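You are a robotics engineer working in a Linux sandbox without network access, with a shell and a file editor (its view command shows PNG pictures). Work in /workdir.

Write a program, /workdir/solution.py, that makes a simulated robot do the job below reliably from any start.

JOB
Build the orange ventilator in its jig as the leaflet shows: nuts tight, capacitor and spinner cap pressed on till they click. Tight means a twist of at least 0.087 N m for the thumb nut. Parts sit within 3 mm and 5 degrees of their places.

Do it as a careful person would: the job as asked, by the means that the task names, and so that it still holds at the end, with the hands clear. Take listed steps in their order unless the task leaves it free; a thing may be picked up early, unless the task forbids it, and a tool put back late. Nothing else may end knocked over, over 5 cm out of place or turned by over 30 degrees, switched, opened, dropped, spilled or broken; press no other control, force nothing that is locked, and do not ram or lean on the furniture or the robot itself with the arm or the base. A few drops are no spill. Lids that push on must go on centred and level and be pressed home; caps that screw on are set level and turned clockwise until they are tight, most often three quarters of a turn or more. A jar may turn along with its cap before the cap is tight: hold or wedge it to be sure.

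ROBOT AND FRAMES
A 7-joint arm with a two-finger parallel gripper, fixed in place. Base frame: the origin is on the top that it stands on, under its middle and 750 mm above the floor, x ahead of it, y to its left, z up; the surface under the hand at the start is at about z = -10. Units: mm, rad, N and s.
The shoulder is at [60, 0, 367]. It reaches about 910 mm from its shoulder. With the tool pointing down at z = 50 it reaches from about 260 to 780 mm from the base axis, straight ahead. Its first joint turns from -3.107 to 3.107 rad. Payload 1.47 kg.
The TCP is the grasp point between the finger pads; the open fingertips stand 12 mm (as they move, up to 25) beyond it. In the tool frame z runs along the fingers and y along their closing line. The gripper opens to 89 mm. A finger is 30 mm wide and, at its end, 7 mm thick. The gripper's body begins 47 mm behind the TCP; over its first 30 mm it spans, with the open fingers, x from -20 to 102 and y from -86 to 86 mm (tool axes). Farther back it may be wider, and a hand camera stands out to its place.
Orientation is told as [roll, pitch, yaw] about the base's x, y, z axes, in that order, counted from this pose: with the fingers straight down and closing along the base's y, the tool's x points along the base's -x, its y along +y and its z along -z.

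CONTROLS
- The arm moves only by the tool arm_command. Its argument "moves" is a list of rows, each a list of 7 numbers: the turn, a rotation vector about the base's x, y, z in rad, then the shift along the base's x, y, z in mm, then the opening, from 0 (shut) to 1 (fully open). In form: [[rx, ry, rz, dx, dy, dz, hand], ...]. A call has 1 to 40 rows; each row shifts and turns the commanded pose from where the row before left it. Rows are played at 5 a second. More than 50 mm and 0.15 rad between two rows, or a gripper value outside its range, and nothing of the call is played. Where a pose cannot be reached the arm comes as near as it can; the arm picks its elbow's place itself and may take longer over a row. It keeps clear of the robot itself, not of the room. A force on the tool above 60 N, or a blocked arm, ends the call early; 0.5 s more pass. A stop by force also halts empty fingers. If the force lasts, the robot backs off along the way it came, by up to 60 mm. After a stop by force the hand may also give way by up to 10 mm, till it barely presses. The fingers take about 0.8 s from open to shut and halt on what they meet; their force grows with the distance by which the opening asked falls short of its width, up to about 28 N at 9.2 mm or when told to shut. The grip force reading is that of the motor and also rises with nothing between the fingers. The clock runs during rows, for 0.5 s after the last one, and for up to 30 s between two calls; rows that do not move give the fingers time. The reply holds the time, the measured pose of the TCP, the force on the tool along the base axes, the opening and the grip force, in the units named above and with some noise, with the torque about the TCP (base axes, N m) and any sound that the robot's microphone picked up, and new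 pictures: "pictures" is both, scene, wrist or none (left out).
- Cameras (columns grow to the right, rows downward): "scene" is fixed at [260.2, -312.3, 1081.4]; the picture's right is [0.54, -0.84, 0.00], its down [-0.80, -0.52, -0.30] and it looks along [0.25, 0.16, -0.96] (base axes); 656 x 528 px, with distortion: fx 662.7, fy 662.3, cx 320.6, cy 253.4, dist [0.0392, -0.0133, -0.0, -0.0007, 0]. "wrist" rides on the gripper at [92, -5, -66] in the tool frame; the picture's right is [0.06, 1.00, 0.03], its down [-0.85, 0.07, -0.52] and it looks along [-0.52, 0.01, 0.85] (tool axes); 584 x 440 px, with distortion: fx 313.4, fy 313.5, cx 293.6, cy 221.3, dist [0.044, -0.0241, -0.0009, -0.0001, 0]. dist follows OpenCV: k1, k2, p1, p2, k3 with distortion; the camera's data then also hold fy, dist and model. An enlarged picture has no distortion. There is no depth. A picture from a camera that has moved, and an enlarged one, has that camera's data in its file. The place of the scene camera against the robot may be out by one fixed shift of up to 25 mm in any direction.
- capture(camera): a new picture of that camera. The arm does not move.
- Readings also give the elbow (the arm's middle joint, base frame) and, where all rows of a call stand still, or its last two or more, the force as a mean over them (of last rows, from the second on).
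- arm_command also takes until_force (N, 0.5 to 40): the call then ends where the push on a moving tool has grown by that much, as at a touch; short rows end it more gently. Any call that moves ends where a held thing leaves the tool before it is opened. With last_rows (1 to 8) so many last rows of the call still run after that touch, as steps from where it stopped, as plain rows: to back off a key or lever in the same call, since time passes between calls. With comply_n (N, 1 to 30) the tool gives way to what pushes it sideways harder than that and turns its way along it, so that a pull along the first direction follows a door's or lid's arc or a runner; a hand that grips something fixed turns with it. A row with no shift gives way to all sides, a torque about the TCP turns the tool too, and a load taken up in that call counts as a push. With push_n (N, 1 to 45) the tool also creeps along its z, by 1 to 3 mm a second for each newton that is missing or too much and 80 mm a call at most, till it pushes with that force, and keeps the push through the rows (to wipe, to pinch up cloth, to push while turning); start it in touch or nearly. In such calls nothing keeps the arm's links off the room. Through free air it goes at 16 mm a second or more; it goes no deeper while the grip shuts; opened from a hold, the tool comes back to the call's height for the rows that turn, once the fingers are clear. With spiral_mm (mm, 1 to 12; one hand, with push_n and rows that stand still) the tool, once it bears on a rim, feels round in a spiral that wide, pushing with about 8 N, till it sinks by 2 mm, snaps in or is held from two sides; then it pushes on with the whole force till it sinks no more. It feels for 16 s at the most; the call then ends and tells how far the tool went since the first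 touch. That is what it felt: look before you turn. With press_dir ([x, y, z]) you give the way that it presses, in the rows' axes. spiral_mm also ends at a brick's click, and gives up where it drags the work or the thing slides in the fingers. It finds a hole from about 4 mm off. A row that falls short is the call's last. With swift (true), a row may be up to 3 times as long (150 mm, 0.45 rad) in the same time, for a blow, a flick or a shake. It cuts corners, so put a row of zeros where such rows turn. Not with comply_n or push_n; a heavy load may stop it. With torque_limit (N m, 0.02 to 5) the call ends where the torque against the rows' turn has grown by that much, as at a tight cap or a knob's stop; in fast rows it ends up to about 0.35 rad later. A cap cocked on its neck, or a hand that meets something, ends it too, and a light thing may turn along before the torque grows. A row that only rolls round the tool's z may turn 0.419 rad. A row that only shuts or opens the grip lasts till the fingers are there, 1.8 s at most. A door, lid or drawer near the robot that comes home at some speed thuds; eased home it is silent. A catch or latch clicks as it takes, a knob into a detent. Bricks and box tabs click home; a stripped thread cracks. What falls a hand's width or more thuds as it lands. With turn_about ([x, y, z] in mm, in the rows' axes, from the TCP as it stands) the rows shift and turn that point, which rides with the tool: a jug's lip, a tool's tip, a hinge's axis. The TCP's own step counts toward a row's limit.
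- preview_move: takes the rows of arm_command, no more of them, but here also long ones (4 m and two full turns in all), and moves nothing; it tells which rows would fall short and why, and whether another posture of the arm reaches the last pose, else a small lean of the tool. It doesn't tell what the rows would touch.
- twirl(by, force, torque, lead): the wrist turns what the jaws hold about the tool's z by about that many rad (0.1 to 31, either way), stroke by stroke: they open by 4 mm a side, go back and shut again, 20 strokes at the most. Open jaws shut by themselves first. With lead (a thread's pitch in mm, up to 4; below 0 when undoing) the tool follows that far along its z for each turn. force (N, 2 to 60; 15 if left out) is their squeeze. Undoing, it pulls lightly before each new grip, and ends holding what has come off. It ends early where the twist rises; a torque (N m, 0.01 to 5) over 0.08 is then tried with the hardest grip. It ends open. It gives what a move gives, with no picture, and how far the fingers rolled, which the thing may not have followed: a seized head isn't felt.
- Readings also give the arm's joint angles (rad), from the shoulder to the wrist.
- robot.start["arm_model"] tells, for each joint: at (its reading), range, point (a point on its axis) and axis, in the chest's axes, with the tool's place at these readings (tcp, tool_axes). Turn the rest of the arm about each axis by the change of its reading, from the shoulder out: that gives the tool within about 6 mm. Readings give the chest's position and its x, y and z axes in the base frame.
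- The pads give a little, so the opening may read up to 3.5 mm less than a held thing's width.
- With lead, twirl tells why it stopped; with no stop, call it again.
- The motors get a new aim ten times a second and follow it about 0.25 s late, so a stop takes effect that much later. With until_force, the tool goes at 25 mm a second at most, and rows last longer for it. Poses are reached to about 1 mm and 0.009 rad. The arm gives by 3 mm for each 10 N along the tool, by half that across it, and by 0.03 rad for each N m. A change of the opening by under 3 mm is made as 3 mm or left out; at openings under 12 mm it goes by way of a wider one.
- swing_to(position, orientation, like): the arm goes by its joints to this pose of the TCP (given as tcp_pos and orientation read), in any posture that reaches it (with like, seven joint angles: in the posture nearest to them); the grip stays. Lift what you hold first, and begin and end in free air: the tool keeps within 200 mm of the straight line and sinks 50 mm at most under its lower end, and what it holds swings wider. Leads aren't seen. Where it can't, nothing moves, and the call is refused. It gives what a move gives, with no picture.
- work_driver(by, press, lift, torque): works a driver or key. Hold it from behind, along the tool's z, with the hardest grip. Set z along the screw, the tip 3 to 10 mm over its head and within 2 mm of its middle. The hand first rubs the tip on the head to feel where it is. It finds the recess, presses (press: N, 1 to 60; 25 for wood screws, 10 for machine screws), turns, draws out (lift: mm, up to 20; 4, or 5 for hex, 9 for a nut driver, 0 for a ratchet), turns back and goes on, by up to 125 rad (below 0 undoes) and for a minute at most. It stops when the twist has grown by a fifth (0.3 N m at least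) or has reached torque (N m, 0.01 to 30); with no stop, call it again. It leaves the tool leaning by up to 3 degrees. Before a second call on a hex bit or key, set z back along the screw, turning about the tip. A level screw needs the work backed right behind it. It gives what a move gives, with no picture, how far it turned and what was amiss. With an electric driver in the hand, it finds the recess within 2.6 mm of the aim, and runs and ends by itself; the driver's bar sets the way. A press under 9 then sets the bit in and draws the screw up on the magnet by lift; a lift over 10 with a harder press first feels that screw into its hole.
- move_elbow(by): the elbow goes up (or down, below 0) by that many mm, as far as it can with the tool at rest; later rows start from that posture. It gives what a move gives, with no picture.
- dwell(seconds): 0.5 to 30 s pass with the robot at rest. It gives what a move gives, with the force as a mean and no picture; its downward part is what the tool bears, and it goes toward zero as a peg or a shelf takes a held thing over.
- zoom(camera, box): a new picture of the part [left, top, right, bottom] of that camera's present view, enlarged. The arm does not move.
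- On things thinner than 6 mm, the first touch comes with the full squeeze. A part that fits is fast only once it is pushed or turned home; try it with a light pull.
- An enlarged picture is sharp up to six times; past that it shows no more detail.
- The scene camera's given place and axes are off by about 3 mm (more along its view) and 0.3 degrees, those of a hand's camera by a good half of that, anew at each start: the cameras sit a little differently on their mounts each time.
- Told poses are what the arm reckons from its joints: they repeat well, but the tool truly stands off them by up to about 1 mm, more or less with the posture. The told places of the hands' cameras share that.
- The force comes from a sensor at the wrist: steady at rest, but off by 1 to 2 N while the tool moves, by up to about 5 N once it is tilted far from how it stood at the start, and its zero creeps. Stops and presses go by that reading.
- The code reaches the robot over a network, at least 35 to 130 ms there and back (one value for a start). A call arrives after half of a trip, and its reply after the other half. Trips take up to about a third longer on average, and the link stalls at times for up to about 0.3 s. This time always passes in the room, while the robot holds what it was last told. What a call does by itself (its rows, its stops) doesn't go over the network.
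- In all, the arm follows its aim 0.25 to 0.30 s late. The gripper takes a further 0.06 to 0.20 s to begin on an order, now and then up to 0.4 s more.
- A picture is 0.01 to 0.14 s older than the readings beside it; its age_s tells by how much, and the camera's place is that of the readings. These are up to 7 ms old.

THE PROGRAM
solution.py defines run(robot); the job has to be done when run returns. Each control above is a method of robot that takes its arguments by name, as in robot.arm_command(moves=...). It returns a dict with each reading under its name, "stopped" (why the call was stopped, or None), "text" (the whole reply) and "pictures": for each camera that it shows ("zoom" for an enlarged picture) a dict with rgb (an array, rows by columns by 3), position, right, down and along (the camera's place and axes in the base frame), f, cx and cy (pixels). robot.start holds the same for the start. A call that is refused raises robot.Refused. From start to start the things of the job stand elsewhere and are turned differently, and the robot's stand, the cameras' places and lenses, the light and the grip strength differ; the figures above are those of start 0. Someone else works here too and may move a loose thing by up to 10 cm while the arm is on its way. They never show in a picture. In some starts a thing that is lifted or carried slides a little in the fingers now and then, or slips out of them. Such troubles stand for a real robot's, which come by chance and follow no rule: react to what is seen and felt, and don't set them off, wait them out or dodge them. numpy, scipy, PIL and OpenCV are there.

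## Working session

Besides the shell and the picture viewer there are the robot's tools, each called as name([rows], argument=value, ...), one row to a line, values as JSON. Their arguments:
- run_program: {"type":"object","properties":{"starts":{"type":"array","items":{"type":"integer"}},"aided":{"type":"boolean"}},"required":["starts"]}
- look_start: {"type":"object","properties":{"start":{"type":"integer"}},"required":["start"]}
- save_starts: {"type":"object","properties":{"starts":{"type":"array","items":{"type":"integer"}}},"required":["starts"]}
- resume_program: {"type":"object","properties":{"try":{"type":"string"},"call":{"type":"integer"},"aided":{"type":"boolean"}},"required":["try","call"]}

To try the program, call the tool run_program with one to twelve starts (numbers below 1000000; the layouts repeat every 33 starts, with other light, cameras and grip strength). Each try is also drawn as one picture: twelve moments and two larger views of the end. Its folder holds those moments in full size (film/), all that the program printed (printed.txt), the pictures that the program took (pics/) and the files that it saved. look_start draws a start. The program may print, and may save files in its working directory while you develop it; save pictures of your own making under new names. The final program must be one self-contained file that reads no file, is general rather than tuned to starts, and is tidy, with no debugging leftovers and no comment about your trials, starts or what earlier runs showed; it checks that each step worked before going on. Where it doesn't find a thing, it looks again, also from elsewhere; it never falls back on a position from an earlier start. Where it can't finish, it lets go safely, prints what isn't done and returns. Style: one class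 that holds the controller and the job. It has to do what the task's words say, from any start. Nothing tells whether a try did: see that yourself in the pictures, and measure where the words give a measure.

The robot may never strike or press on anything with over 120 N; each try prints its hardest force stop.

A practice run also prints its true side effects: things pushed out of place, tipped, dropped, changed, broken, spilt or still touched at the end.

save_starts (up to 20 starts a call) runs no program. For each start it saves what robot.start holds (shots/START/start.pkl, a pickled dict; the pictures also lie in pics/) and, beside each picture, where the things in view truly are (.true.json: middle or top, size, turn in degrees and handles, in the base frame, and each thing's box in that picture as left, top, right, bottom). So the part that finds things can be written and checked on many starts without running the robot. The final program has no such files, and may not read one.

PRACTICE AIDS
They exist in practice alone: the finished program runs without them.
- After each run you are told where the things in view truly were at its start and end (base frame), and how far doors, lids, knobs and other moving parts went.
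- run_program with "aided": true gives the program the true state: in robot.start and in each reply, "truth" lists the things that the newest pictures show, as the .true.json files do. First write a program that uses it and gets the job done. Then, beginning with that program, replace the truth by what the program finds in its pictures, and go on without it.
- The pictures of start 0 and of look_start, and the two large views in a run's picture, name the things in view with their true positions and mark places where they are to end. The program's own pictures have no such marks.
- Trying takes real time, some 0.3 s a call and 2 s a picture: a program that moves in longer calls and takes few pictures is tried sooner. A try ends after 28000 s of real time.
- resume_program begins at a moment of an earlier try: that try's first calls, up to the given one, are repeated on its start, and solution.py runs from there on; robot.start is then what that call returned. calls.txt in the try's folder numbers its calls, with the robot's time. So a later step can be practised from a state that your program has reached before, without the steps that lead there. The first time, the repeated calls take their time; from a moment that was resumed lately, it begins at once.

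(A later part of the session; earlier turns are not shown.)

```bash
cd /workdir && cat src/f_scan.py
```

```text
    # ------------------------------------------------------------ the table

    def cell_of(self, places):
        """Rows and columns of the map at these places."""
        steps = (self.cells[[1, 0], [0, 1]] - self.cells[0, 0]) / MAP_STEP ** 2
        cells = np.clip(np.round((places - self.cells[0, 0]) @ steps.T).astype(int), 0, len(self.cells) - 1)
        return cells[..., 0], cells[..., 1]

    def shade(self, view, points, margin):
        """The cells of the map that these points cover, as seen in the view."""
        mask = np.zeros(self.bare.shape, np.float32)
        mask[self.cell_of(view.eye + (points - view.eye) * (view.eye[2] - self.cells[0, 0, 2]) / (view.eye[2] - points[:, 2:]))] = 1
        return disc_mean(mask, margin / MAP_STEP) > 1e-3

    def scan(self, target, height=400.0, turned=0.0, sought=None):
        """Looks down on the table about this place, and brings the map and the list of things up to date."""
        self.opening = FULL_GAP
        self.look_down(target, height, bearing(-self.jig.axes[:, 0]) + turned)
        view = self.picture()
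        hidden = finger_mask(view, self.tcp, self.axes, self.gap)
        pixels = project(view, self.cells)
        seen = in_frame(view, pixels, 3) & (sample(np.uint8(hidden), pixels) == 0)
        if self.table_tone is None:
            local = (self.cells - self.jig.place) @ self.jig.axes
            about = seen & (local[..., 0] > -100) & (np.abs(np.linalg.norm(local, axis=-1) - 170) < 70)
            self.table_tone = np.median(sample(tones(view), pixels)[about], 0)
        bare = seen & (sample(np.float32(bare_table(view, self.table_tone, hidden)), pixels) > 0.5)
        self.doubt(view, bare)
        known = ~seen | self.shade(view, np.vstack(self.built + [thing.points for thing in self.things]), 5)
        for size, cell in lumps(~bare) + (bulges(~bare) if sought and not self.named(sought) else []):
            place = self.cells[cell]
            if not known[cell] and size < 56 and apart(place, view.eye) < 0.85 * height and apart(place, SHOULDER) < 880:
                thing = self.identify(point(place, self.table), size, sought)
                self.things.append(thing)
                known |= self.shade(view, thing.points, 5)
        parts = self.shade(view, np.vstack(self.built + [thing.points for thing in self.things if thing.name]), 9)
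        self.seen |= seen
        self.bare |= bare | (seen & parts)
        self.clutter = self.clutter_points()
        if self.bounds is not None:
            self.find_bounds()

    def doubt(self, view, bare):
        """Where bare table shows in place of a thing, forgets it, or ranks it last if it is a part."""
        for thing in self.things:
            body = ndimage.binary_erosion(self.shade(view, thing.points, 4), iterations=3)
            thing.missed = body.any() and bare[body].mean() > 0.5
        self.things = [thing for thing in self.things if thing.name or not thing.missed]

    def dismiss(self, thing):
        """Forgets what was taken for a part; it takes a better match to find one in that place again."""
        self.things = [other for other in self.things if other is not thing]
        self.not_there.append((thing.name, footing(thing.name, thing.pose)))

    def sightings(self, view, name, places, tumbled, search):
        """The parts of this kind that the view shows resting near these places."""
        for place in places:
            pose = recognise(view, name, place, self.scale, tumbled, search)
            pose.match -= off_colour(name, view, pose, self.table_tone)
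            pose.match -= 0.09 * sum(apart(footing(name, pose), empty) < 12 for other, empty in self.not_there if other == name)
            if pose.match > KINDS[name].enough - tumbled * self.lenience:
                yield make_thing(name, *read_label(view, pose)) if name == "capacitor" else make_thing(name, pose)

    def identify(self, middle, size, sought):
        """The part that makes a patch of this half width on the table; a thing without a name if it is none."""
        view = self.close_up(middle, 110 if size > 18 else 80)
        found = [thing for name, (least, most, search) in PATCHES.items() if self.loose[name] and least < size < most
                 for thing in self.sightings(view, name, [middle], name == sought, search + 4 * (size < 4.5))]
        if not found:
            return SimpleNamespace(name=None, points=middle + column(size, 0, min(45, 3 * size)))
        thing = max(found, key=lambda thing: thing.pose.match)
        twins = [other for other in self.things if other.name in (None, thing.name)
                 and apart(other.points.mean(0), thing.points.mean(0)) < KINDS[thing.name].radius]
        self.things = [other for other in self.things if not any(other is twin for twin in twins)]
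        return max([thing] + [twin for twin in twins if twin.name], key=lambda thing: thing.pose.match)

    def clutter_points(self):
        """Points on what covers the table besides the parts; a large thing behind the jig rises like the leaflet."""
        covered, (rows, columns) = ~self.bare, np.indices(self.bare.shape)
        large = cv2.morphologyEx(np.uint8(covered), cv2.MORPH_OPEN, np.ones((65, 65), np.uint8)) > 0
        front = np.minimum.accumulate(np.where(covered, len(covered) - 1, columns)[:, ::-1], axis=1)[:, ::-1]
        depth = (front - columns) * MAP_STEP
        rising = large & (front < len(covered) / 2) & self.seen[rows, front - 8] & (depth < 280)
        heights = np.where(rising, np.minimum(2 * depth, 280), 45 * (self.seen & ndimage.binary_opening(covered)))
        heights, cells = ndimage.maximum_filter(heights, 2)[::3, ::3], self.cells[::3, ::3] - 6 * UP
        lowest = ndimage.minimum_filter(heights, 3)
        walls = [cells[(lowest < z - 12) & (z < heights)] + z * UP for z in range(13, 280, 9)]
        return np.vstack(walls + [cells[heights > 0] + heights[heights > 0, None] * UP, STAND])

    def obstacles(self, but=None):
        """Points on all that the hand has to keep clear of."""
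        return np.vstack([self.clutter] + self.built + [thing.points for thing in self.things if thing is not but])

    def named(self, name):
        return [thing for thing in self.things if thing.name == name]

    def find_bounds(self):
        top = ((self.cells[self.bare] - self.jig.place) @ self.jig.axes)[:, :2]
        self.bounds = top.min(0), top.max(0) + [np.inf, 0]

    def survey(self):
        """Maps the table round the jig and finds the parts on it; where all of a kind are there, the rest are none."""
        self.cells = self.jig.place + level_grid(6 * UP, MAP_HALF, MAP_STEP) @ self.jig.axes.T
        self.bare, self.seen = np.zeros((2, *self.cells.shape[:2]), bool)
        self.built = [placed(self.jig, JIG_POINTS)]
        for aside in (0, 300, -300):
            self.scan(placed(self.jig, (40, aside, 0)), 480)
        self.find_bounds()
        for name in TUMBLES:
            found = sorted(self.named(name), key=lambda thing: -thing.pose.match)
            if len(found) >= self.loose[name] and found[self.loose[name] - 1].pose.match > 0.75:
                for thing in found[self.loose[name]:]:
                    thing.name = None
                self.not_there += [(name, thing.points.mean(0)) for thing in self.named(None)]
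        if not self.named("rotor"):
            self.search("rotor")

    def scan_jig(self, name):
        """Looks from all round whether a part has fallen onto the jig or onto what is built in it."""
        views, built = [], np.vstack(self.built)
        for side in SIDES[3::6]:
            self.look_down(placed(self.jig, 70 * heading(side)), 380, bearing(-self.jig.axes[:, 0]))
            views.append(self.close_up(self.jig.place + 40 * UP, 90))
        ledges = placed(self.jig, np.vstack([29 * heading(SIDES[::3]), np.clip(80 * heading(SIDES), -60, 60)]))
        ledges[:, 2] = [built[np.linalg.norm(built[:, :2] - ledge[:2], axis=1) < 4, 2].max() for ledge in ledges]
        seats = [*placed(self.jig, stud_places()), self.jig.place]
        found = [thing for view in views for thing in self.sightings(view, name, ledges, True, 12)
                 if min(apart(thing.pose.place, seat) for seat in seats) > 7]
        for thing in found:
            matches = [fit([view], KINDS[name].outline, thing.pose, freedom(across=0.5), (3, 2)).match for view in views]
            thing.pose.match = np.mean(sorted(matches)[1:])
        self.things += sorted((thing for thing in found if thing.pose.match > 0.45), key=lambda thing: thing.pose.match)[-1:]

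    def scan_anew(self, name, target, turned):
        self.things = [thing for thing in self.things if thing.name or apart(thing.points[0], target) > 260]
        self.scan(target, 400, turned, sought=name)

    def search(self, name):
        """Looks for a part from more and more places, first where it was last met; the last round takes a poorer match."""
        places = [(150, 0), (0, 200), (0, -200), (220, 250), (220, -250), (-90, 0), (-60, 400), (-60, -400), (380, 0)]
        looks = [(self.scan_anew, placed(self.jig, point(xy, 0)), turned) for turned in (1.2, -1.2) for xy in places]
        if name in self.last_met:
            near = apart(self.last_met[name], self.jig.place) < 130
            looks[:0] = ([(self.scan_anew, self.last_met[name], turned) for turned in (0.0, 2.0)]
                         + [(self.scan_jig,)] * near)
        for count, (look, *where) in enumerate(looks):
            self.lenience = 0.07 * (count >= len(looks) - len(places))
            look(name, *where)
            self.lenience = 0.0
            if self.named(name):
                return
        raise Trouble(f"no {name} was found", final=True)

    def free_spots(self, radius):
        """Places well within reach with the most room round them, the best first."""
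        covered = ~self.bare
        covered[self.cell_of(self.obstacles())] = True
        room = ndimage.distance_transform_edt(~covered) * MAP_STEP
        reach = np.linalg.norm(self.cells[..., :2] - SHOULDER, axis=-1)
        merit = (np.minimum(room, radius + 110) - np.maximum(np.abs(reach - MID_REACH) - 90, 0)
                 - 0.04 * np.linalg.norm(self.cells - self.tcp, axis=-1))
        local = ((self.cells - self.jig.place) @ self.jig.axes)[..., :2]
        by_wall = (np.minimum(local - self.bounds[0], self.bounds[1] - local) < 105).any(-1)
        merit[by_wall | (room < radius + 20) | (np.abs(reach - 470) > 190)] = -np.inf
        spots = []
        while len(spots) < 6 and merit.max() > -np.inf:
            spots.append(point(self.cells[np.unravel_index(merit.argmax(), merit.shape)], self.table))
            merit[np.linalg.norm(self.cells - spots[-1], axis=-1) < 60] = -np.inf
        return spots

    def feel_table(self):
        """Touches the table with the fingertips, which puts its height and the camera's mount right."""
        poses = [(spot + tip_reach(20) * UP, tool_axes(side)) for spot in self.free_spots(20)[:2] for side in SIDES[::3]]
        place, axes = poses[self.roomiest(poses, 20, 20)[0]]
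        self.opening = 20.0
        self.travel(place + 14 * UP, axes)
        if not self.move(place - 8 * UP, step=1.5, until_force=2.5):
            raise Trouble("the table was not felt")
        error = self.tcp[2] - tip_reach(self.gap) - self.table
        self.mount_fix[:3] -= error * self.lens_axes[2]
        self.table += error
        for pose in [self.jig] + [thing.pose for thing in self.things if thing.name]:
            pose.place[2] += error
        for points in self.built + [thing.points for thing in self.things]:
            points[:, 2] += error
```

```bash
cd /workdir && cat src/d_find.py src/d_hand.py
```

```text
# ---------------------------------------------------------------- finding things

# The half widths of the patch that a part covers on the table, and how far its middle may lie from the patch's.
PATCHES = {"grommet": (2, 11, 7), "spacer": (2, 13, 9), "nut": (2, 14, 7), "bush": (2, 16, 9), "cap": (2, 20, 12),
           "capacitor": (2, 22, 15), "rotor": (7, 30, 15), "stator": (22, 56, 18), "front shell": (30, 56, 18),
           "impeller": (19, 42, 70)}

# The ranges of a part's tones: its lightness against the table's, its red and its blue.
ANY, WHITE = (-9, 9), ((-0.3, 9), (-0.14, 0.17), (-0.29, 0.07))
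COLOURS = {"spacer": WHITE, "cap": WHITE, "capacitor": WHITE, "grommet": ((-9, -0.35), *WHITE[1:]),
           "nut": (ANY, (-0.15, 0.42), (-9, -0.3)), "bush": (ANY, (0.14, 0.6), (-9, -0.48)),
           "rotor": ((-9, 0.55), (-0.25, 0.25), (-0.35, 9)), "stator": (ANY, (-9, 0.57), (-9, -0.28)),
           "front shell": (ANY, (0.62, 9), ANY), "impeller": (ANY, (-9, -0.27), (-0.05, 9))}

# The pitches in which a small round part may come to rest after a fall.
TUMBLES = {"bush": (QUARTER,), "spacer": (QUARTER,), "grommet": (QUARTER,), "nut": (0.87, QUARTER, np.pi),
           "cap": (QUARTER, 1.76, 2.16, 2.62, np.pi)}


def jig_sightings(view, level):
    """Places where a red bowl stands on a warm-coloured plate, the likeliest first."""
    step = 2.0
    grid = level_grid([400, -100, level], 700, step)
    pixels = project(view, grid)
    tone, seen = sample(tones(view), pixels), in_frame(view, pixels)
    red, warm = np.clip((tone[..., 1] - 0.3) / 0.25, 0, 1) * seen, (tone[..., 1] > 0.05) * seen

    def band(image, inner, outer):
        return (disc_mean(image, outer / step) * outer ** 2
                - disc_mean(image, inner / step) * inner ** 2) / (outer ** 2 - inner ** 2)

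    bowl = band(red, 17, 46)
    score = (bowl - 0.5 * disc_mean(red, 11 / step) + 0.5 * band(warm, 48, 60) - 0.5 * band(warm, 95, 130)
             - 0.5 * band(red, 50, 58)) * (bowl > 0.5)
    found = []
    while score.max() > 0.2 and len(found) < 3:
        place = grid[np.unravel_index(score.argmax(), score.shape)]
        found.append(place)
        score[np.linalg.norm(grid - place, axis=-1) < 70] = 0
    return found


def pocket_bearing(view, centre, table):
    """The way from the jig's axis to the dark walls of the capacitor's pocket, and how dark they are."""
    corners = [point((POCKET_OUT + a * 10, b * 18.8), POCKET_TOP - 2) for a, b in ((-1, -1), (1, -1), (1, 1), (-1, 1))]
    walls = np.vstack([line(a, b, 12)[:, :3] for a, b in zip(corners, corners[1:] + corners[:1])])
    floor = point((POCKET_OUT, 0), POCKET_FLOOR) + (walls - walls.mean(0)) * 0.5
    angles = np.radians(np.arange(0.0, 360.0, 1.0))
    poses = [make_pose(point(centre, table), angle) for angle in angles]
    wall_tone, floor_tone = (sample(tones(view), project(view, np.array([placed(p, part) for p in poses])))
                             for part in (walls, floor))
    score = np.minimum(floor_tone[..., 1], 0.8).mean(1) + (floor_tone - wall_tone)[..., :2].sum(-1).mean(1)
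    return angles[score.argmax()], float(score.max())


def finger_mask(view, tcp, axes, gap):
    """The pixels of a wrist picture that the fingers cover."""
    mask = np.zeros(view.rgb.shape[:2], np.uint8)
    low, high, _ = hand_boxes(gap, gap)
    for least, most in zip(low[-6:], high[-6:]):
        corners = block(least - 4, most + 4, 500) @ axes.T + tcp
        cv2.fillConvexPoly(mask, cv2.convexHull(np.int32(np.clip(project(view, corners), -3000, 3000))), 1)
    return mask > 0


def bare_table(view, typical, hidden):
    """The pixels that show the table's own top, in light or in shadow."""
    tone = tones(view)
    ground = np.broadcast_to(np.float32(typical), tone.shape)
    for dark, tolerance, sigma in ((1.0, 0.16, 40), (0.8, 0.11, 20), (0.7, 0.10, 10)):
        light, red, blue = np.moveaxis(tone - ground, -1, 0)
        like = (np.hypot(red, blue) < tolerance) & (light > -dark) & (light < 0.6 * dark) & ~hidden
        like = ndimage.binary_erosion(like, np.ones((3, 3))).astype(np.float32)
        weight = cv2.GaussianBlur(like, (0, 0), sigma)[..., None]
        ground = (cv2.GaussianBlur(tone * like[..., None], (0, 0), sigma) + 0.01 * ground) / (weight + 0.01)
    light, red, blue = np.moveaxis(tone - ground, -1, 0)
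    bare = (np.hypot(red, blue) < 0.11) & (light > -0.7) & (light < 0.35) & ~hidden
    steep = contrast(np.hypot(*np.gradient(tone, axis=(0, 1))))
    labels, _ = ndimage.label(ndimage.binary_erosion(bare & (steep < 0.02 + 2 * np.median(steep))))
    sizes = np.bincount(labels.ravel())
    return ndimage.binary_dilation((labels > 0) & (sizes[labels] > 0.15 * sizes[1:].max(initial=0)), iterations=3, mask=bare)


def lumps(covered, least=2.8):
    """The cells of a map in the middle of its covered patches, widest first, and each one's half width."""
    depth = ndimage.gaussian_filter(ndimage.distance_transform_edt(covered), 0.8) * MAP_STEP
    labels, count = ndimage.label((depth >= ndimage.maximum_filter(depth, 7)) & (depth > least), np.ones((3, 3)))
    cells = np.round(ndimage.center_of_mass(labels > 0, labels, range(1, count + 1))).astype(int)
    return sorted(((depth[tuple(cell)], tuple(cell)) for cell in cells), reverse=True)


def bulges(covered):
    """The lumps that stick out of wider patches."""
    wide = disc_mean(disc_mean(covered, 32 / MAP_STEP) > 0.9999, 32 / MAP_STEP) > 1e-4
    return lumps(covered & ~wide, 2.1)


def off_colour(name, view, pose, table_tone):
    """How far a match is marked down because the picture lacks the part's colour there; glare excuses much."""
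    part = KINDS[name]
    tone = sample(tones(view), project(view, placed(pose, 0.85 * part.points + 0.15 * part.middle * UP)))
    colour = np.array([np.percentile(tone[:, 0], 75) - table_tone[0], np.median(tone[:, 1]), np.percentile(tone[:, 2], 25)])
    amiss = np.abs(colour - np.clip(colour, *np.transpose(COLOURS[name]))).sum()
    return min(3 * amiss, 0.15 if colour[0] > 0.45 or part.radius > 20 else 0.5)


def attitudes(name, tumbled):
    """The pitches in which a part is looked for, each with its yaws; `tumbled` adds those after a fall."""
    if name == "capacitor":
        return {pitch: np.arange(18) * np.pi / 18 for pitch in (-QUARTER, 0.0)}
    if name == "rotor":
        return {pitch: np.arange(90 if pitch else 1) * np.pi / 45 for pitch in (0.0, *ROTOR_PITCHES)}
    if name in ("front shell", "impeller"):
        return {0.0: SIDES / (4 if name == "front shell" else 3)}
    return {pitch: SIDES if 0 < pitch < np.pi else [0.0] for pitch in (0.0, *TUMBLES.get(name, ()) * tumbled)}


def guesses(view, name, middle, scale, tumbled, search):
    """Rough poses of a part that rests near this point of the table, one for each pitch that suits the view."""
    part = KINDS[name]

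    def swept(yaw, pitch):
        pose = resting(name, middle, scale, yaw, pitch)
        seen = placed(pose, part.middle * UP)
        pose.place += point(on_level(view, project(view, middle + 6 * UP), seen[2]) - seen, 0)
        return sweep(view, part.outline, pose, search)

    poses = [max((swept(yaw, pitch) for yaw in yaws), key=lambda pose: pose.match)
             for pitch, yaws in attitudes(name, tumbled).items()]
    return [pose for pose in poses if pose.match > max(other.match for other in poses) - 0.12]


def neighbours(name, pose):
    """Resting poses of a large part that are near this one, but too far from it for a fit to get there."""
    if name == "rotor" and abs(pitch_of(pose.axes)) > 0.5:
        return [resting(name, footing(name, pose), pose.scale, bearing(pose.axes[:, 1]) - QUARTER + turned, pitch)
                for turned in np.arange(-2, 3) * 0.025 for pitch in ROTOR_PITCHES]
    return [swung(pose, pose.place, turned * pose.axes[:, 2]) for turned in np.arange(-7, 8) * 0.04 if KINDS[name].radius > 50]


def recognise(view, name, *where):
    """The pose near a point of the table in which the part best explains the view."""
    outline, poses = KINDS[name].outline, []
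    for rough in guesses(view, name, *where):
        others = neighbours(name, rough) if rough.match > 0.45 else []
        poses.append(refit(view, outline, rough, others, freedom(across=2, yaw=0.05, scale=0.01), (5, 3, 2)))
        poses[-1].match = (poses[-1].match + max(rough.match, sweep(view, outline, poses[-1], 0).match)) / 2
    return max(poses, key=lambda pose: pose.match + 0.03 * abs(pose.axes[2, 2]))


def slipped(view, name, pose, pinch, axes, was_up):
    """The pose that a part has slid or swung into, between pads that meet it at `pinch` and close along y of `axes`."""
    part, (x, y, z) = KINDS[name], axes.T
    swing = y * (0.03 if part.height > 20 else 0.005)
    slips = [np.r_[shift, 0, 0, 0, 0] for shift in (0.3 * x, 0.2 * y, 3 * UP, 3 * was_up)]
    slips += [np.r_[np.cross(swing, pose.place - pinch), swing, 0], *freedom(scale=0.005 if part.radius > 20 else 0.02)]
    slips += [np.r_[0, 0, 0, 0.03 * pose.axes[:, 2], 0]] * int(part.radius > 50)
    others = neighbours(name, pose) if name != "rotor" else [swung(pose, pinch, 0.07 * k * y) for k in range(-13, 14)]
    near = refit(view, part.outline, pose, others, slips, (7, 5, 3, 2))
    far = refit(view, part.outline, pose, others, slips, (14, 10, 7, 5, 3, 2), search=8)
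    between_pads = ((placed(far, part.points) - pinch) @ z).min() < 2.5
    return far if between_pads and far.match > near.match + 0.15 else near


def read_label(view, pose):
    """The capacitor's pose with z toward the bold line of its print, and whether that was seen."""
    facing = unit(view.eye - pose.place) @ pose.axes[:, 0]
    if abs(facing) < 0.35:
        return pose, False
    pose = pose if facing > 0 else overturned("capacitor", pose, 2)
    y, z = np.meshgrid(np.linspace(-13, 13, 105), np.linspace(21.5, 2.9, 76))
    light = sample(tones(view), project(view, placed(pose, np.stack([0 * y + 8.2, y, z], -1))))[..., 0].copy()
    ink = cv2.morphologyEx(light, cv2.MORPH_BLACKHAT, np.ones((13, 13), np.uint8))
    upper, lower = ink[:38].mean(), ink[38:].mean()
    if max(upper, lower) < 0.07:
        return pose, False
    return (pose if upper > lower else overturned("capacitor", pose, 0)), True


def read_collar(view, pose):
    """The pose of a nut that stands on end and is seen aslant: upside down if its collar shows."""
    if abs(pose.axes[2, 2]) < 0.9 or unit(view.eye - pose.place)[2] > 0.97:
        return pose
    poses = [pose, fit([view], KINDS["nut"].outline, overturned("nut", pose), freedom(across=3, scale=0.02), search=5)]
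    upside_down, upright = sorted(poses, key=lambda either: either.axes[2, 2])
    return upside_down if sweep(view, collar_outline, upside_down, 0).match > 0.37 else upright


def make_thing(name, pose, sure=True):
    """A part on the table; `sure` tells whether it is known which end is its top."""
    return SimpleNamespace(name=name, pose=pose, points=placed(pose, KINDS[name].points), sure=sure, missed=False, failed=[])


# ---------------------------------------------------------------- room for the hand

def hand_boxes(gap, closed):
    """The hand as boxes in the tool's frame: least corner, greatest corner, and the room that each wants."""
    tip, inner = tip_reach(closed), gap / 2
    boxes = [((-37, -50, -150), (37, 50, -75), 15), ((-25, -50, -75), (25, 50, -45), 10),
             ((-14, -min(inner + 49, 86), -85), (14, min(inner + 49, 86), -38), 12),
             ((-55, -16, -117), (-33, 16, -78), 15), ((20, -25, -110), (107, 18, -58), 15),
             ((-50, -50, -300), (50, 50, -150), 25)]
    for low, high, near, far in ((closed / 2 + 1, inner + 7, tip - 8, tip), (closed / 2 + 1, inner + 13, tip - 38, tip - 8),
                                 (inner, inner + 30, -40, tip - 38)):
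        boxes += [((-15, low, near), (15, high, far), 6), ((-15, -high, near), (15, -low, far), 6)]
    return [np.array(column, float) for column in zip(*boxes)]


def hand_points(gap, closed, step):
    return np.vstack([block(low, high, step) for low, high, _ in zip(*hand_boxes(gap, closed))])


HAND_CORNERS = hand_points(70.0, 10.0, 500)


def crowding(obstacles, place, axes, gap, closed):
    """How badly the hand would be hemmed in at this pose: 0 with room all round, 1 or more at a touch."""
    low, high, room = hand_boxes(gap, closed)
    local = (obstacles[np.linalg.norm(obstacles - place, axis=1) < 330] - place) @ axes
    if not len(local):
        return 0.0
    clear = np.maximum(low[:, None] - local, local - high[:, None]).max(-1).min(1)
    return float((np.maximum(1 - clear / room, 0) ** 2).sum())


# ---------------------------------------------------------------- grips and seats

def make_grip(offset, lean, width, tips, spot, pitch=None, past=None, cost=0.0, aside=0.0):
    """A way to take a part.

    The camera stands `offset` round from the part's y. The lowest corner of the pads is `tips` over the table and
    `past` beyond the part's point `spot`. With `pitch` the grip only serves to set the part down elsewhere, tipped so.
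    The hand comes and goes `aside` toward its camera.
    """
    if past is None:
        past = np.clip(2 / np.tan(abs(lean) + 1e-6), 3, 15)
    return SimpleNamespace(offset=offset, lean=lean, width=width, tips=tips, spot=spot, pitch=pitch, past=past, cost=cost,
                           aside=aside)


def upright_grips(name):
    """Grips on a standing part that it can be put in with."""
    part = KINDS[name]
    if name == "impeller":
        between_blades = ((-37, -0.65, 10.0, 3.5), (-32, -0.45, 12.0, 3.5), (-92, 0.45, 12.0, 3.5),
                          (-40, 0.0, 13.0, 3.5), (-100, 0.0, 13.0, 26.5))
        return [make_grip(np.radians(offset + third), lean, part.width, tips, (0, 0, 0), past=past, cost=0.1 * (tips - 10))
                for offset, lean, tips, past in between_blades for third in (0, 120, 240)]
    if name == "capacitor":
        return [make_grip(-face * QUARTER, 0.0, part.width, part.tips, (5 * face, 0, 0)) for face in (1, -1)]
    return [make_grip(offset, lean, part.width, part.tips, (0, 0, 0), cost=0.3 * abs(lean))
            for offset in (SIDES[3::6] if name == "front shell" else SIDES)
            for lean in ((0.0, -0.25, -0.5, -0.7, 0.25, 0.45) if name == "rotor" else (0.0,))]


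def tipping_grip(name, pose):
    """The leaning grip on a fallen part that stands it up, or lays it on its side, when the hand leans the other way."""
    part, pitch = KINDS[name], pitch_of(pose.axes)
    goal = 0.0 if abs(pitch) < 2.0 else QUARTER if 0 < pitch < 2.9 else -QUARTER
    top = unit(pose.axes @ turn([0.0, -goal, 0.0]) @ UP * [1, 1, 0])
    offset, angle = bearing(-top) - bearing(pose.axes[:, 1]), abs(wrap(pitch - goal))
    spot = (60.0 if name == "rotor" else part.middle) * UP
    height = ((spot - part.points) @ pose.axes[2]).max()
    if name == "rotor":
        return make_grip(offset, 0.7 - angle, part.width, max(height - 12, 2.0), spot, past=0.0)
    lean = 0.61 * angle
    reach = ((part.points - spot) @ pose.axes.T @ top).min() + 1.5 + 30 * np.cos(lean)
    if name != "capacitor":
        reach = min(reach, (height - 1.5) / np.tan(lean))
    return make_grip(offset, -lean, part.width, 1.5, spot, goal, past=reach)


def grips(name, pose):
    """All ways to take a part in this pose; those that only carry it to a better place cost more."""
    part, pitch = KINDS[name], pitch_of(pose.axes)
    upright = abs(pitch) < 0.5
    ways = upright_grips(name) if upright else [tipping_grip(name, pose)]
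    if name == "capacitor":
        holds = [(offset, 33.8, 2.0) for offset in (-QUARTER, QUARTER)]
        holds += [(offset, 16.4 if abs(np.cos(pitch)) > 0.5 else 24.4, 2.0) for offset in (0, np.pi)]
    elif not upright:
        holds = [(offset, 2 * part.radius, part.radius / 3) for offset in (SIDES if abs(pitch) > 2.9 else SIDES[6::12])]
        holds += [(offset, part.height, 1.5) for offset in (0, np.pi) if name in TUMBLES and abs(np.cos(pitch)) < 0.2]
    else:
        holds = [(offset, part.width, part.tips if part.radius > 20 else 1.5) for offset in SIDES]
    if upright and name in ("rotor", "impeller"):
        return ways
    for offset, width, tips in holds:
        carry = partial(make_grip, offset, width=width, tips=tips, spot=part.middle * UP, pitch=pitch)
        ways += [carry(lean, cost=0.6 + 0.3 * abs(lean)) for lean in (0.0, -0.25, -0.5, -0.75, 0.25, 0.45)]
        ways += [carry(lean, past=past, cost=cost, aside=10.0)
                 for lean, past, cost in ((0.0, 25.0, 0.7), (0.12, 25.0, 0.75), (0.17, 26.5, 1.0))]
    return ways


def make_step(name, entry, home, mark, lift=0.0, place=(0.0, 0.0), force=5.0, yaws=(), drop=0.0, travel=0.0, snug=False,
              hidden=False):
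    """A step of the leaflet.

    The part's foot enters its seat at the height `entry` and comes to rest at `home`. It is let go `drop` over that,
    or is pressed or screwed down from there by `travel`. `mark` is the outline, `lift` over the table, by which the
    seat is sighted; `yaws` are the turns that fit. A `snug` part may stick on its way and is then pushed on; a `hidden`
    one has to be lifted out of its seat to be looked at.
    """
    return SimpleNamespace(name=name, entry=entry, home=home, mark=mark, lift=lift, place=place, force=force, yaws=yaws,
                           drop=drop, travel=travel, snug=snug, hidden=hidden)


PROBES = [(radius * heading(2.4 * k), 0.015 * radius * (0, 1, -1)[k % 3])
          for k, radius in enumerate([0.0, 0.0, *np.linspace(1.0, 2.8, 14)])]
STEPS = [make_step("capacitor", POCKET_TOP, 33.4, pocket_outline, place=(POCKET_OUT, 0.0), yaws=(0.0, np.pi), travel=1.2),
         make_step("bush", 26.1, 21.2, seat_outline, force=6.0),
         make_step("stator", 52.0, 28.3, jig_outline, force=10.0),
         make_step("rotor", 62.0, 22.9, jig_outline, force=6.0, hidden=True),
         make_step("spacer", 142.0, 57.4, shaft_outline, 22.9, drop=12.5),
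         make_step("bush", 142.0, 69.2, shaft_outline, 22.9),
         make_step("front shell", 142.0, 50.4, studs_outline, force=12.0, yaws=tuple(SIDES[3::6])),
         *[make_step(name, STUD_TOP, home, partial(thread_edges, stud=stud), place=stud[:2], force=3.5, travel=travel)
           for name, home, travel in (("grommet", 82.6, 0.0), ("nut", 98.2, 4.4)) for stud in stud_places()],
         make_step("impeller", 142.0, 111.4, shaft_outline, 22.9, force=6.0, snug=True),
         make_step("cap", 142.0, 134.0, hub_outline, 111.4, travel=1.2)]
```

```bash
cd /workdir && sed -n 1,200p src/e_arm.py; cat src/h_job.py
```

```text
class Trouble(Exception):
    """A step went wrong; `final` tells that it is of no use to try it again."""

    def __init__(self, text, final=False):
        super().__init__(text)
        self.final = final


class Assembler:
    """Drives the robot through the job."""

    def __init__(self, robot):
        self.robot = robot
        self.model = robot.start["arm_model"]
        self.aim_axes, self.clicked = np.eye(3), False
        self.note(robot.start)
        self.opening = self.gap
        self.lens = make_view(robot.start["pictures"]["wrist"])
        self.lens_place = (self.lens.eye - self.tcp) @ self.axes
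        self.lens_axes = self.axes.T @ self.lens.axes
        self.mount_fix = np.zeros(6)
        self.table, self.scale = -6.0, 1.0
        self.jig = None
        self.things, self.clutter, self.built = [], np.zeros((0, 3)), []
        self.cells = self.bare = self.seen = self.bounds = self.table_tone = None
        self.loose = Counter({name: part.count for name, part in KINDS.items()})
        self.last_met, self.not_there, self.lenience = {}, [], 0.0
        self.held = None

    # ------------------------------------------------------------ the arm

    def note(self, reply):
        self.reply = reply
        self.tcp = np.array(reply["tcp_pos"], float)
        self.axes = Rotation.from_euler("xyz", reply["orientation"]).as_matrix() @ TOOL_DOWN
        self.joints = np.array(reply["joint angles"], float)
        self.force = np.array(reply["wrist_force"], float)
        self.gap = float(reply["finger_gap"])
        self.clicked |= any(sound in reply["text"].partition("heard")[2] for sound in ("snap", "click"))
        self.aim = self.tcp
        if angle_between(self.axes, self.aim_axes) > 0.012:
            self.aim_axes = self.axes
        return reply

    def forward(self, joints):
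        """The tool's place and axes at these joint angles, and each joint's axis and a point on it."""
        turned, shift = np.eye(3), np.array(self.robot.start["chest position"], float)
        lines, points = [], []
        for axis, pivot, angle in zip(unit(np.array(self.model["axis"])), np.array(self.model["point"]),
                                      joints - self.model["at"]):
            lines.append(turned @ axis)
            points.append(turned @ pivot + shift)
            own = cv2.Rodrigues(axis * angle)[0]
            shift, turned = shift + turned @ (pivot - own @ pivot), turned @ own
        return (turned @ self.model["tcp"] + shift, turned @ np.array(self.model["tool_axes"]).T,
                np.array(lines), np.array(points))

    def near_wall(self, place, axes):
        """Whether the hand, its camera or the wrist would pass the back or an end of the table, as far as that is known."""
        if self.bounds is None:
            return False
        local = ((place + HAND_CORNERS @ axes.T - self.jig.place) @ self.jig.axes)[:, :2]
        room = np.maximum(6, -0.12 * HAND_CORNERS[:, 2:])
        return (local - room < self.bounds[0]).any() or (local + room > self.bounds[1]).any()

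    def posture(self, place, axes):
        """Joint angles for this pose with the elbow straight up; None where they come near a limit."""
        if place[2] > 200 and apart(place, SHOULDER) < 240 or self.near_wall(place, axes):
            return None
        azimuth = bearing(place[:2] - SHOULDER)
        joints = np.array([azimuth, 0.4, 0.0, 1.9, 0.0, 0.9, wrap(azimuth - side_of(axes))])
        free = [0, 1, 3, 4, 5, 6]
        for _ in range(40):
            at, now, lines, points = self.forward(joints)
            error = np.r_[(place - at) / 300, cv2.Rodrigues(axes @ now.T)[0].ravel()]
            if np.linalg.norm(error) < 5e-4:
                low, high = np.array(self.model["range"]).T
                inside = (joints > low + 0.05).all() and (joints < high - 0.05).all()
                return joints if inside and joints[3] > 0.55 and abs(joints[4]) < (1.6 if joints[5] > 0.25 else 0.6) else None
            slopes = np.vstack([np.cross(lines, at - points).T / 300, lines.T])[:, free]
            step = slopes.T @ np.linalg.solve(slopes @ slopes.T + 1e-3 * np.eye(6), error)
            joints[free] += step * min(1.0, 0.4 / np.abs(step).max())
        return None

    def play(self, rows, **options):
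        for first in range(0, len(rows), 40):
            self.note(self.robot.arm_command(moves=np.array(rows[first:first + 40], float).tolist(), **options))
            if self.held and self.gap < self.held.gap - 4:
                self.last_met[self.held.name] = point(self.tcp, self.table)
                name, self.held = self.held.name, None
                raise Trouble(f"the {name} slipped out of the fingers")
            if self.reply["stopped"]:
                break
        return self.reply["stopped"]

    def rows_to(self, place, axes, step=45.0):
        shift, twist = place - self.aim, turn_vector(axes @ self.aim_axes.T)
        count = int(max(1, np.ceil(np.linalg.norm(shift) / step), np.ceil(np.linalg.norm(twist) / 0.14)))
        self.aim, self.aim_axes = np.array(place, float), axes
        return [[*twist / count, *shift / count, self.opening / FULL_GAP]] * count

    def still(self, count):
        return [[0, 0, 0, 0, 0, 0, self.opening / FULL_GAP]] * count

    def move(self, place=None, axes=None, step=45.0, rest=1, **options):
        """A straight move; tells why it was stopped, if it was."""
        rows = self.rows_to(self.tcp if place is None else place, self.aim_axes if axes is None else axes, step)
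        return self.play(rows + self.still(0 if options else rest), **options)

    def way_across(self, place, axes):
        """Poses on the way to this one, round the robot's base; the wrist turns far only with the fingers straight down."""
        azimuths = np.array([bearing(at[:2] - SHOULDER) for at in (self.aim, place)])
        middles = azimuths - [self.joints[6], 0.0]
        sides = middles + wrap([side_of(self.aim_axes), side_of(axes)] - middles)
        stops = [np.r_[at, side, turn_vector(tool_axes(side).T @ turned)]
                 for at, side, turned in zip((self.aim, place), sides, (self.aim_axes, axes))]
        if np.ptp(sides - azimuths) > 0.6:
            stops[1:1] = [np.r_[self.within_reach(stop[:3], tool_axes(azimuth)), stop[3], 0, 0, 0]
                          for stop, azimuth in zip(stops, azimuths)]
        for start, end in zip(stops, stops[1:]):
            change, nearest = end - start, min(300.0, apart(start, SHOULDER), apart(end, SHOULDER))
            count = max(np.linalg.norm(change[:3]) / 42, abs(change[3]) / 0.14, np.linalg.norm(change[4:]) / 0.12)
            for stop in np.linspace(start, end, int(np.ceil(count)) + 1)[1:]:
                out = stop[:2] - SHOULDER
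                yield point(SHOULDER + unit(out) * max(np.linalg.norm(out), nearest), stop[2]), tool_axes(stop[3]) @ turn(stop[4:])

    def within_reach(self, place, axes):
        """The nearest place at this height, toward the middle of the arm's range, that the tool reaches with these axes."""
        missing = MID_REACH - apart(place, SHOULDER)
        for shift in np.arange(0.0, min(abs(missing), 210), 20):
            near = place + np.sign(missing) * shift * heading(bearing(place[:2] - SHOULDER))
            if self.posture(near, axes) is not None:
                return near
        return place

    def raised(self, poses):
        """The poses, lifted till the hand and its load pass over all that stands on the table."""
        places = np.array([place for place, _ in poses])
        heights = np.full(len(poses), BLIND_HEIGHT)
        if len(self.clutter):
            points, relief = self.obstacles(), np.zeros(self.bare.shape)
            np.maximum.at(relief, self.cell_of(points), points[:, 2] - self.table)
            tallest = max((KINDS[name].height for name in +self.loose), default=0) * self.scale
            relief = np.maximum(ndimage.maximum_filter(relief, 31), tallest)
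            load = [placed(self.held, KINDS[self.held.name].points)] if self.held else []
            body = np.vstack([hand_points(max(self.gap, self.opening), min(self.gap, self.opening), 25)] + load)
            heights = np.array([(relief[self.cell_of(place + body @ axes.T)] - body @ axes[2]).max() for place, axes in poses])
            along = np.r_[0, np.cumsum(np.linalg.norm(np.diff(places[:, :2], axis=0), axis=1) + 10)]
            heights = (np.minimum(heights + 15, TOP_HEIGHT) - 0.7 * np.abs(along - along[:, None])).max(1)
        places[:, 2] = np.maximum(places[:, 2], self.table + heights)
        return [(self.within_reach(place, axes), axes) for place, (_, axes) in zip(places, poses)]

    def way_to(self, place, axes):
        """The poses from over the hand to over this place; lifting them can move them aside, so it is done twice."""
        return self.raised(self.raised([(self.aim, self.aim_axes), *self.way_across(place, axes)]))

    def clear_of_robot(self, place, axes):
        """Whether the arm gets to this pose without meeting its own body."""
        if apart(place, SHOULDER) > 340:
            return True
        way = self.way_to(place, axes)
        way = way[::len(way) // 34 + 1] + [(at, axes) for at in np.linspace(way[-1][0], place, 5)]
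        rows = [[*turn_vector(next_axes @ last_axes.T), *(at - last), 0.6]
                for (last, last_axes), (at, next_axes) in zip([(self.aim, self.aim_axes)] + way, way)]
        return "fall short" not in self.robot.preview_move(moves=np.array(rows).tolist())["text"]

    def follow(self, poses, step=49.0, **options):
        stopped = self.play([row for at, axes in poses for row in self.rows_to(at, axes, step)], **options)
        if stopped or np.linalg.norm(self.tcp - poses[-1][0]) > 10:
            raise Trouble("the arm did not get where it was sent")

    def raise_elbow(self):
        """Takes the elbow back to straight up where it has drifted aside."""
        joints = self.posture(self.aim, self.aim_axes)
        if abs(self.joints[2]) > 0.3 and joints is not None:
            stray = np.linalg.norm(self.forward((joints + self.joints) / 2)[0] - self.forward(joints)[0])
            if stray > 10:
                self.move(self.aim + min(stray, 60) * UP)
            angles = Rotation.from_matrix(self.aim_axes @ TOOL_DOWN).as_euler("xyz")
            try:
                self.note(self.robot.swing_to(position=self.aim.tolist(), orientation=angles.tolist(), like=joints.tolist()))
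            except self.robot.Refused:
                self.note(self.robot.move_elbow(by=150))

    def travel(self, place, axes):
        """Goes to a pose over the top of all that stands on the table, and comes down to it gently."""
        place = np.array(place, float)
        if np.linalg.norm(place - self.aim) > 25 or angle_between(axes, self.aim_axes) > 0.15:
            way = self.way_to(place, axes)
            if np.linalg.norm(way[0][0] - self.aim) > 3:
                self.follow(way[:1])
            self.follow(way[1:])
            self.raise_elbow()
        self.follow([(place, axes), (place, axes)], 10.0, until_force=8.0)

    def roomiest(self, poses, gap, closed, extra=0.0, but=None):
        """Which of these tool poses is within reach and leaves the hand most room, and how hemmed in it is there."""
        obstacles = np.vstack([self.obstacles(but), TRUNK + self.table * UP])

    # ------------------------------------------------------------ nuts and snap fits

    def twirl(self, sign, **options):
        """Turns the nut between the fingers on (1) or off (-1); gives how far they rolled and the twist that stopped them."""
        text = self.note(self.robot.twirl(by=31 * sign, force=15, lead=0.7 * sign, **options))["text"]
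        self.opening = self.gap
        if self.gap < 5:
            self.last_met["nut"] = point(self.tcp, self.table)
            raise Trouble("a nut fell off its stud")
        slipping = re.search(r"at about ([\d.]+) N m", text)
        return self.reply["fingers rolled"], float(slipping[1]) if slipping else NUT_TORQUE * ("rose to the torque" in text)

    def tighten(self):
        """Runs the nut in the fingers down its stud till it is tight; takes it off again if it binds too soon."""
        middle, nut, total = self.held_pose().place, self.held, 0.0
        self.held = None
        if apart(middle, self.tcp) > 1.0:
            self.grip(nut.gap + 8)
            self.move(point(middle, self.tcp[2]))
        for _ in range(5):
            rolled, twist = self.twirl(1, torque=NUT_TORQUE)
            total += rolled
            if twist > 1.4 * NUT_TIGHT:
                break
        if total > 20 and twist >= NUT_TIGHT:
            self.move(self.aim + 25 * UP, step=10.0, rest=0)
            return
        for _ in range(4):
            self.twirl(-1)
            if self.gap < nut.gap + 3:
                self.opening, self.held = 0.0, nut
                raise Trouble("a nut does not run down its stud")
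        raise Trouble("a nut sticks on its stud", final=True)

    def push(self, slant):
        """Presses harder and harder till it clicks or something gives way; `slant` is the level force for each newton down."""
        start, aim, rest = self.tcp, self.tcp, self.force
        bending = 0.55 * heading(bearing(start[:2] - SHOULDER))
        for _ in range(20):
            force = self.force - rest
            if self.clicked or force[2] > PRESS_FORCE or apart(self.tcp, start) > 2.5 or start[2] - self.tcp[2] > 6:
                break
            shift = 2 * (1.5 * slant - bending - UP) + 0.4 * point(force + force[2] * slant, 0)
            aim = self.tcp if self.move(self.aim + shift, rest=2) else aim + shift
        self.aim = aim
        self.play(self.rows_to(start, self.aim_axes, 8.0) + self.rows_to(start + 10 * UP, self.aim_axes) + self.still(1))

    def press(self, step):
        """Presses a part home with the shut fingertips.

        The pocket overhangs the shell, which stands loose in the jig and would tip: there the push slants toward the axis.
        """
        outward = self.jig.axes @ point(step.place, 0) / POCKET_OUT
        top = self.seated(step, step.home + KINDS[step.name].height).place + tip_reach(0) * UP + 2 * outward
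        self.move(point(self.tcp, top[2] + 10))
        self.grip(0.0)
        for slant in (0.36, 0.46, 0.28, 0.55, 0.4):
            if not self.clicked:
                self.move(top + 10 * UP, tool_axes(side_of(self.aim_axes)), rest=2)
                self.lower(top - 6 * UP, 2.0, step=2.0)
                self.push(-slant * outward)
        if not self.clicked:
            raise Trouble(f"the {step.name} does not click", final=True)

    def push_down(self, step):
        """Pushes a part down to the shaft's shoulder, with a fingertip on either side of the shaft."""
        top = self.seated(step, step.home + KINDS[step.name].height).place + tip_reach(14) * UP
        poses = [(top, tool_axes(side_of(self.axes) + turned)) for turned in SIDES]
        axes = poses[self.roomiest(poses, 14, 14, 0.05 * np.abs(wrap(SIDES)))[0] or 0][1]
        self.move(point(self.tcp, max(self.tcp[2], top[2] + 45)), rest=0)
        self.opening = 14.0
        self.travel(top + 40 * UP, axes)
        self.lower(top - 8 * UP, 8.0, step=2.5)
        if self.tcp[2] > top[2] + 1:
            self.lower(top - 15 * UP, 40.0, step=1.5)
        if self.tcp[2] > top[2] + 3:
            raise Trouble(f"the {step.name} does not go down to its seat", final=True)
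        self.move(self.aim + 25 * UP, step=10.0, rest=0)

    # ------------------------------------------------------------ the job

    def make_room(self):
        """Moves the cap if it lies where the impeller's blades would bar the way to it."""
        if apart(self.likeliest("cap").pose.place, self.jig.place) < KINDS["impeller"].radius * self.scale + 70:
            self.set_down(self.take(self.spot("cap")).pitch or 0.0)

    def do(self, step):
        part = KINDS[step.name]
        if step.name == "impeller":
            self.make_room()
        self.fetch(step.name)
        self.clicked = False
        yaw = self.put(step)
        if step.name == "nut":
            self.tighten()
        else:
            self.let_go()
            if step.travel:
                self.press(step)
            if step.snug:
                self.push_down(step)
        self.loose[step.name] -= 1
        shape = column(part.radius, -step.home, part.height) if step.name == "impeller" else part.points
        self.built.append(placed(self.seated(step, step.home - step.travel, yaw), shape))

    def recover(self):
        """Frees the hand after a step went wrong."""
        self.move(self.aim + 30 * UP, step=10)
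        self.raise_elbow()
        if self.held:
            self.set_down(self.held.pitch)

    def attempt(self, action, *arguments, tries=8):
        for count in range(1, tries + 1):
            try:
                if count > 1:
                    self.recover()
                return action(*arguments)
            except Trouble as trouble:
                if trouble.final or count == tries:
                    raise
                print(f"Trying again: {trouble}.")

    def withdraw(self):
        """Leaves the hand empty and well clear of the work."""
        self.recover()
        self.move(point(self.tcp, max(self.tcp[2], self.table + BLIND_HEIGHT)))
        self.grip(FULL_GAP)

    def build(self):
        left = list(STEPS)
        try:
            for action in (self.find_jig, self.survey, self.feel_table):
                self.attempt(action)
            while left:
                self.attempt(self.do, left[0])
                left.pop(0)
            print("The ventilator is built.")
        except (Trouble, self.robot.Refused) as trouble:
            print(f"Stopped: {trouble}. Not done: {', '.join(step.name for step in left)}.")
        try:
            self.attempt(self.withdraw, tries=2)
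        except (Trouble, self.robot.Refused) as trouble:
            print(f"The hand is not clear: {trouble}.")


def run(robot):
    Assembler(robot).build()
```

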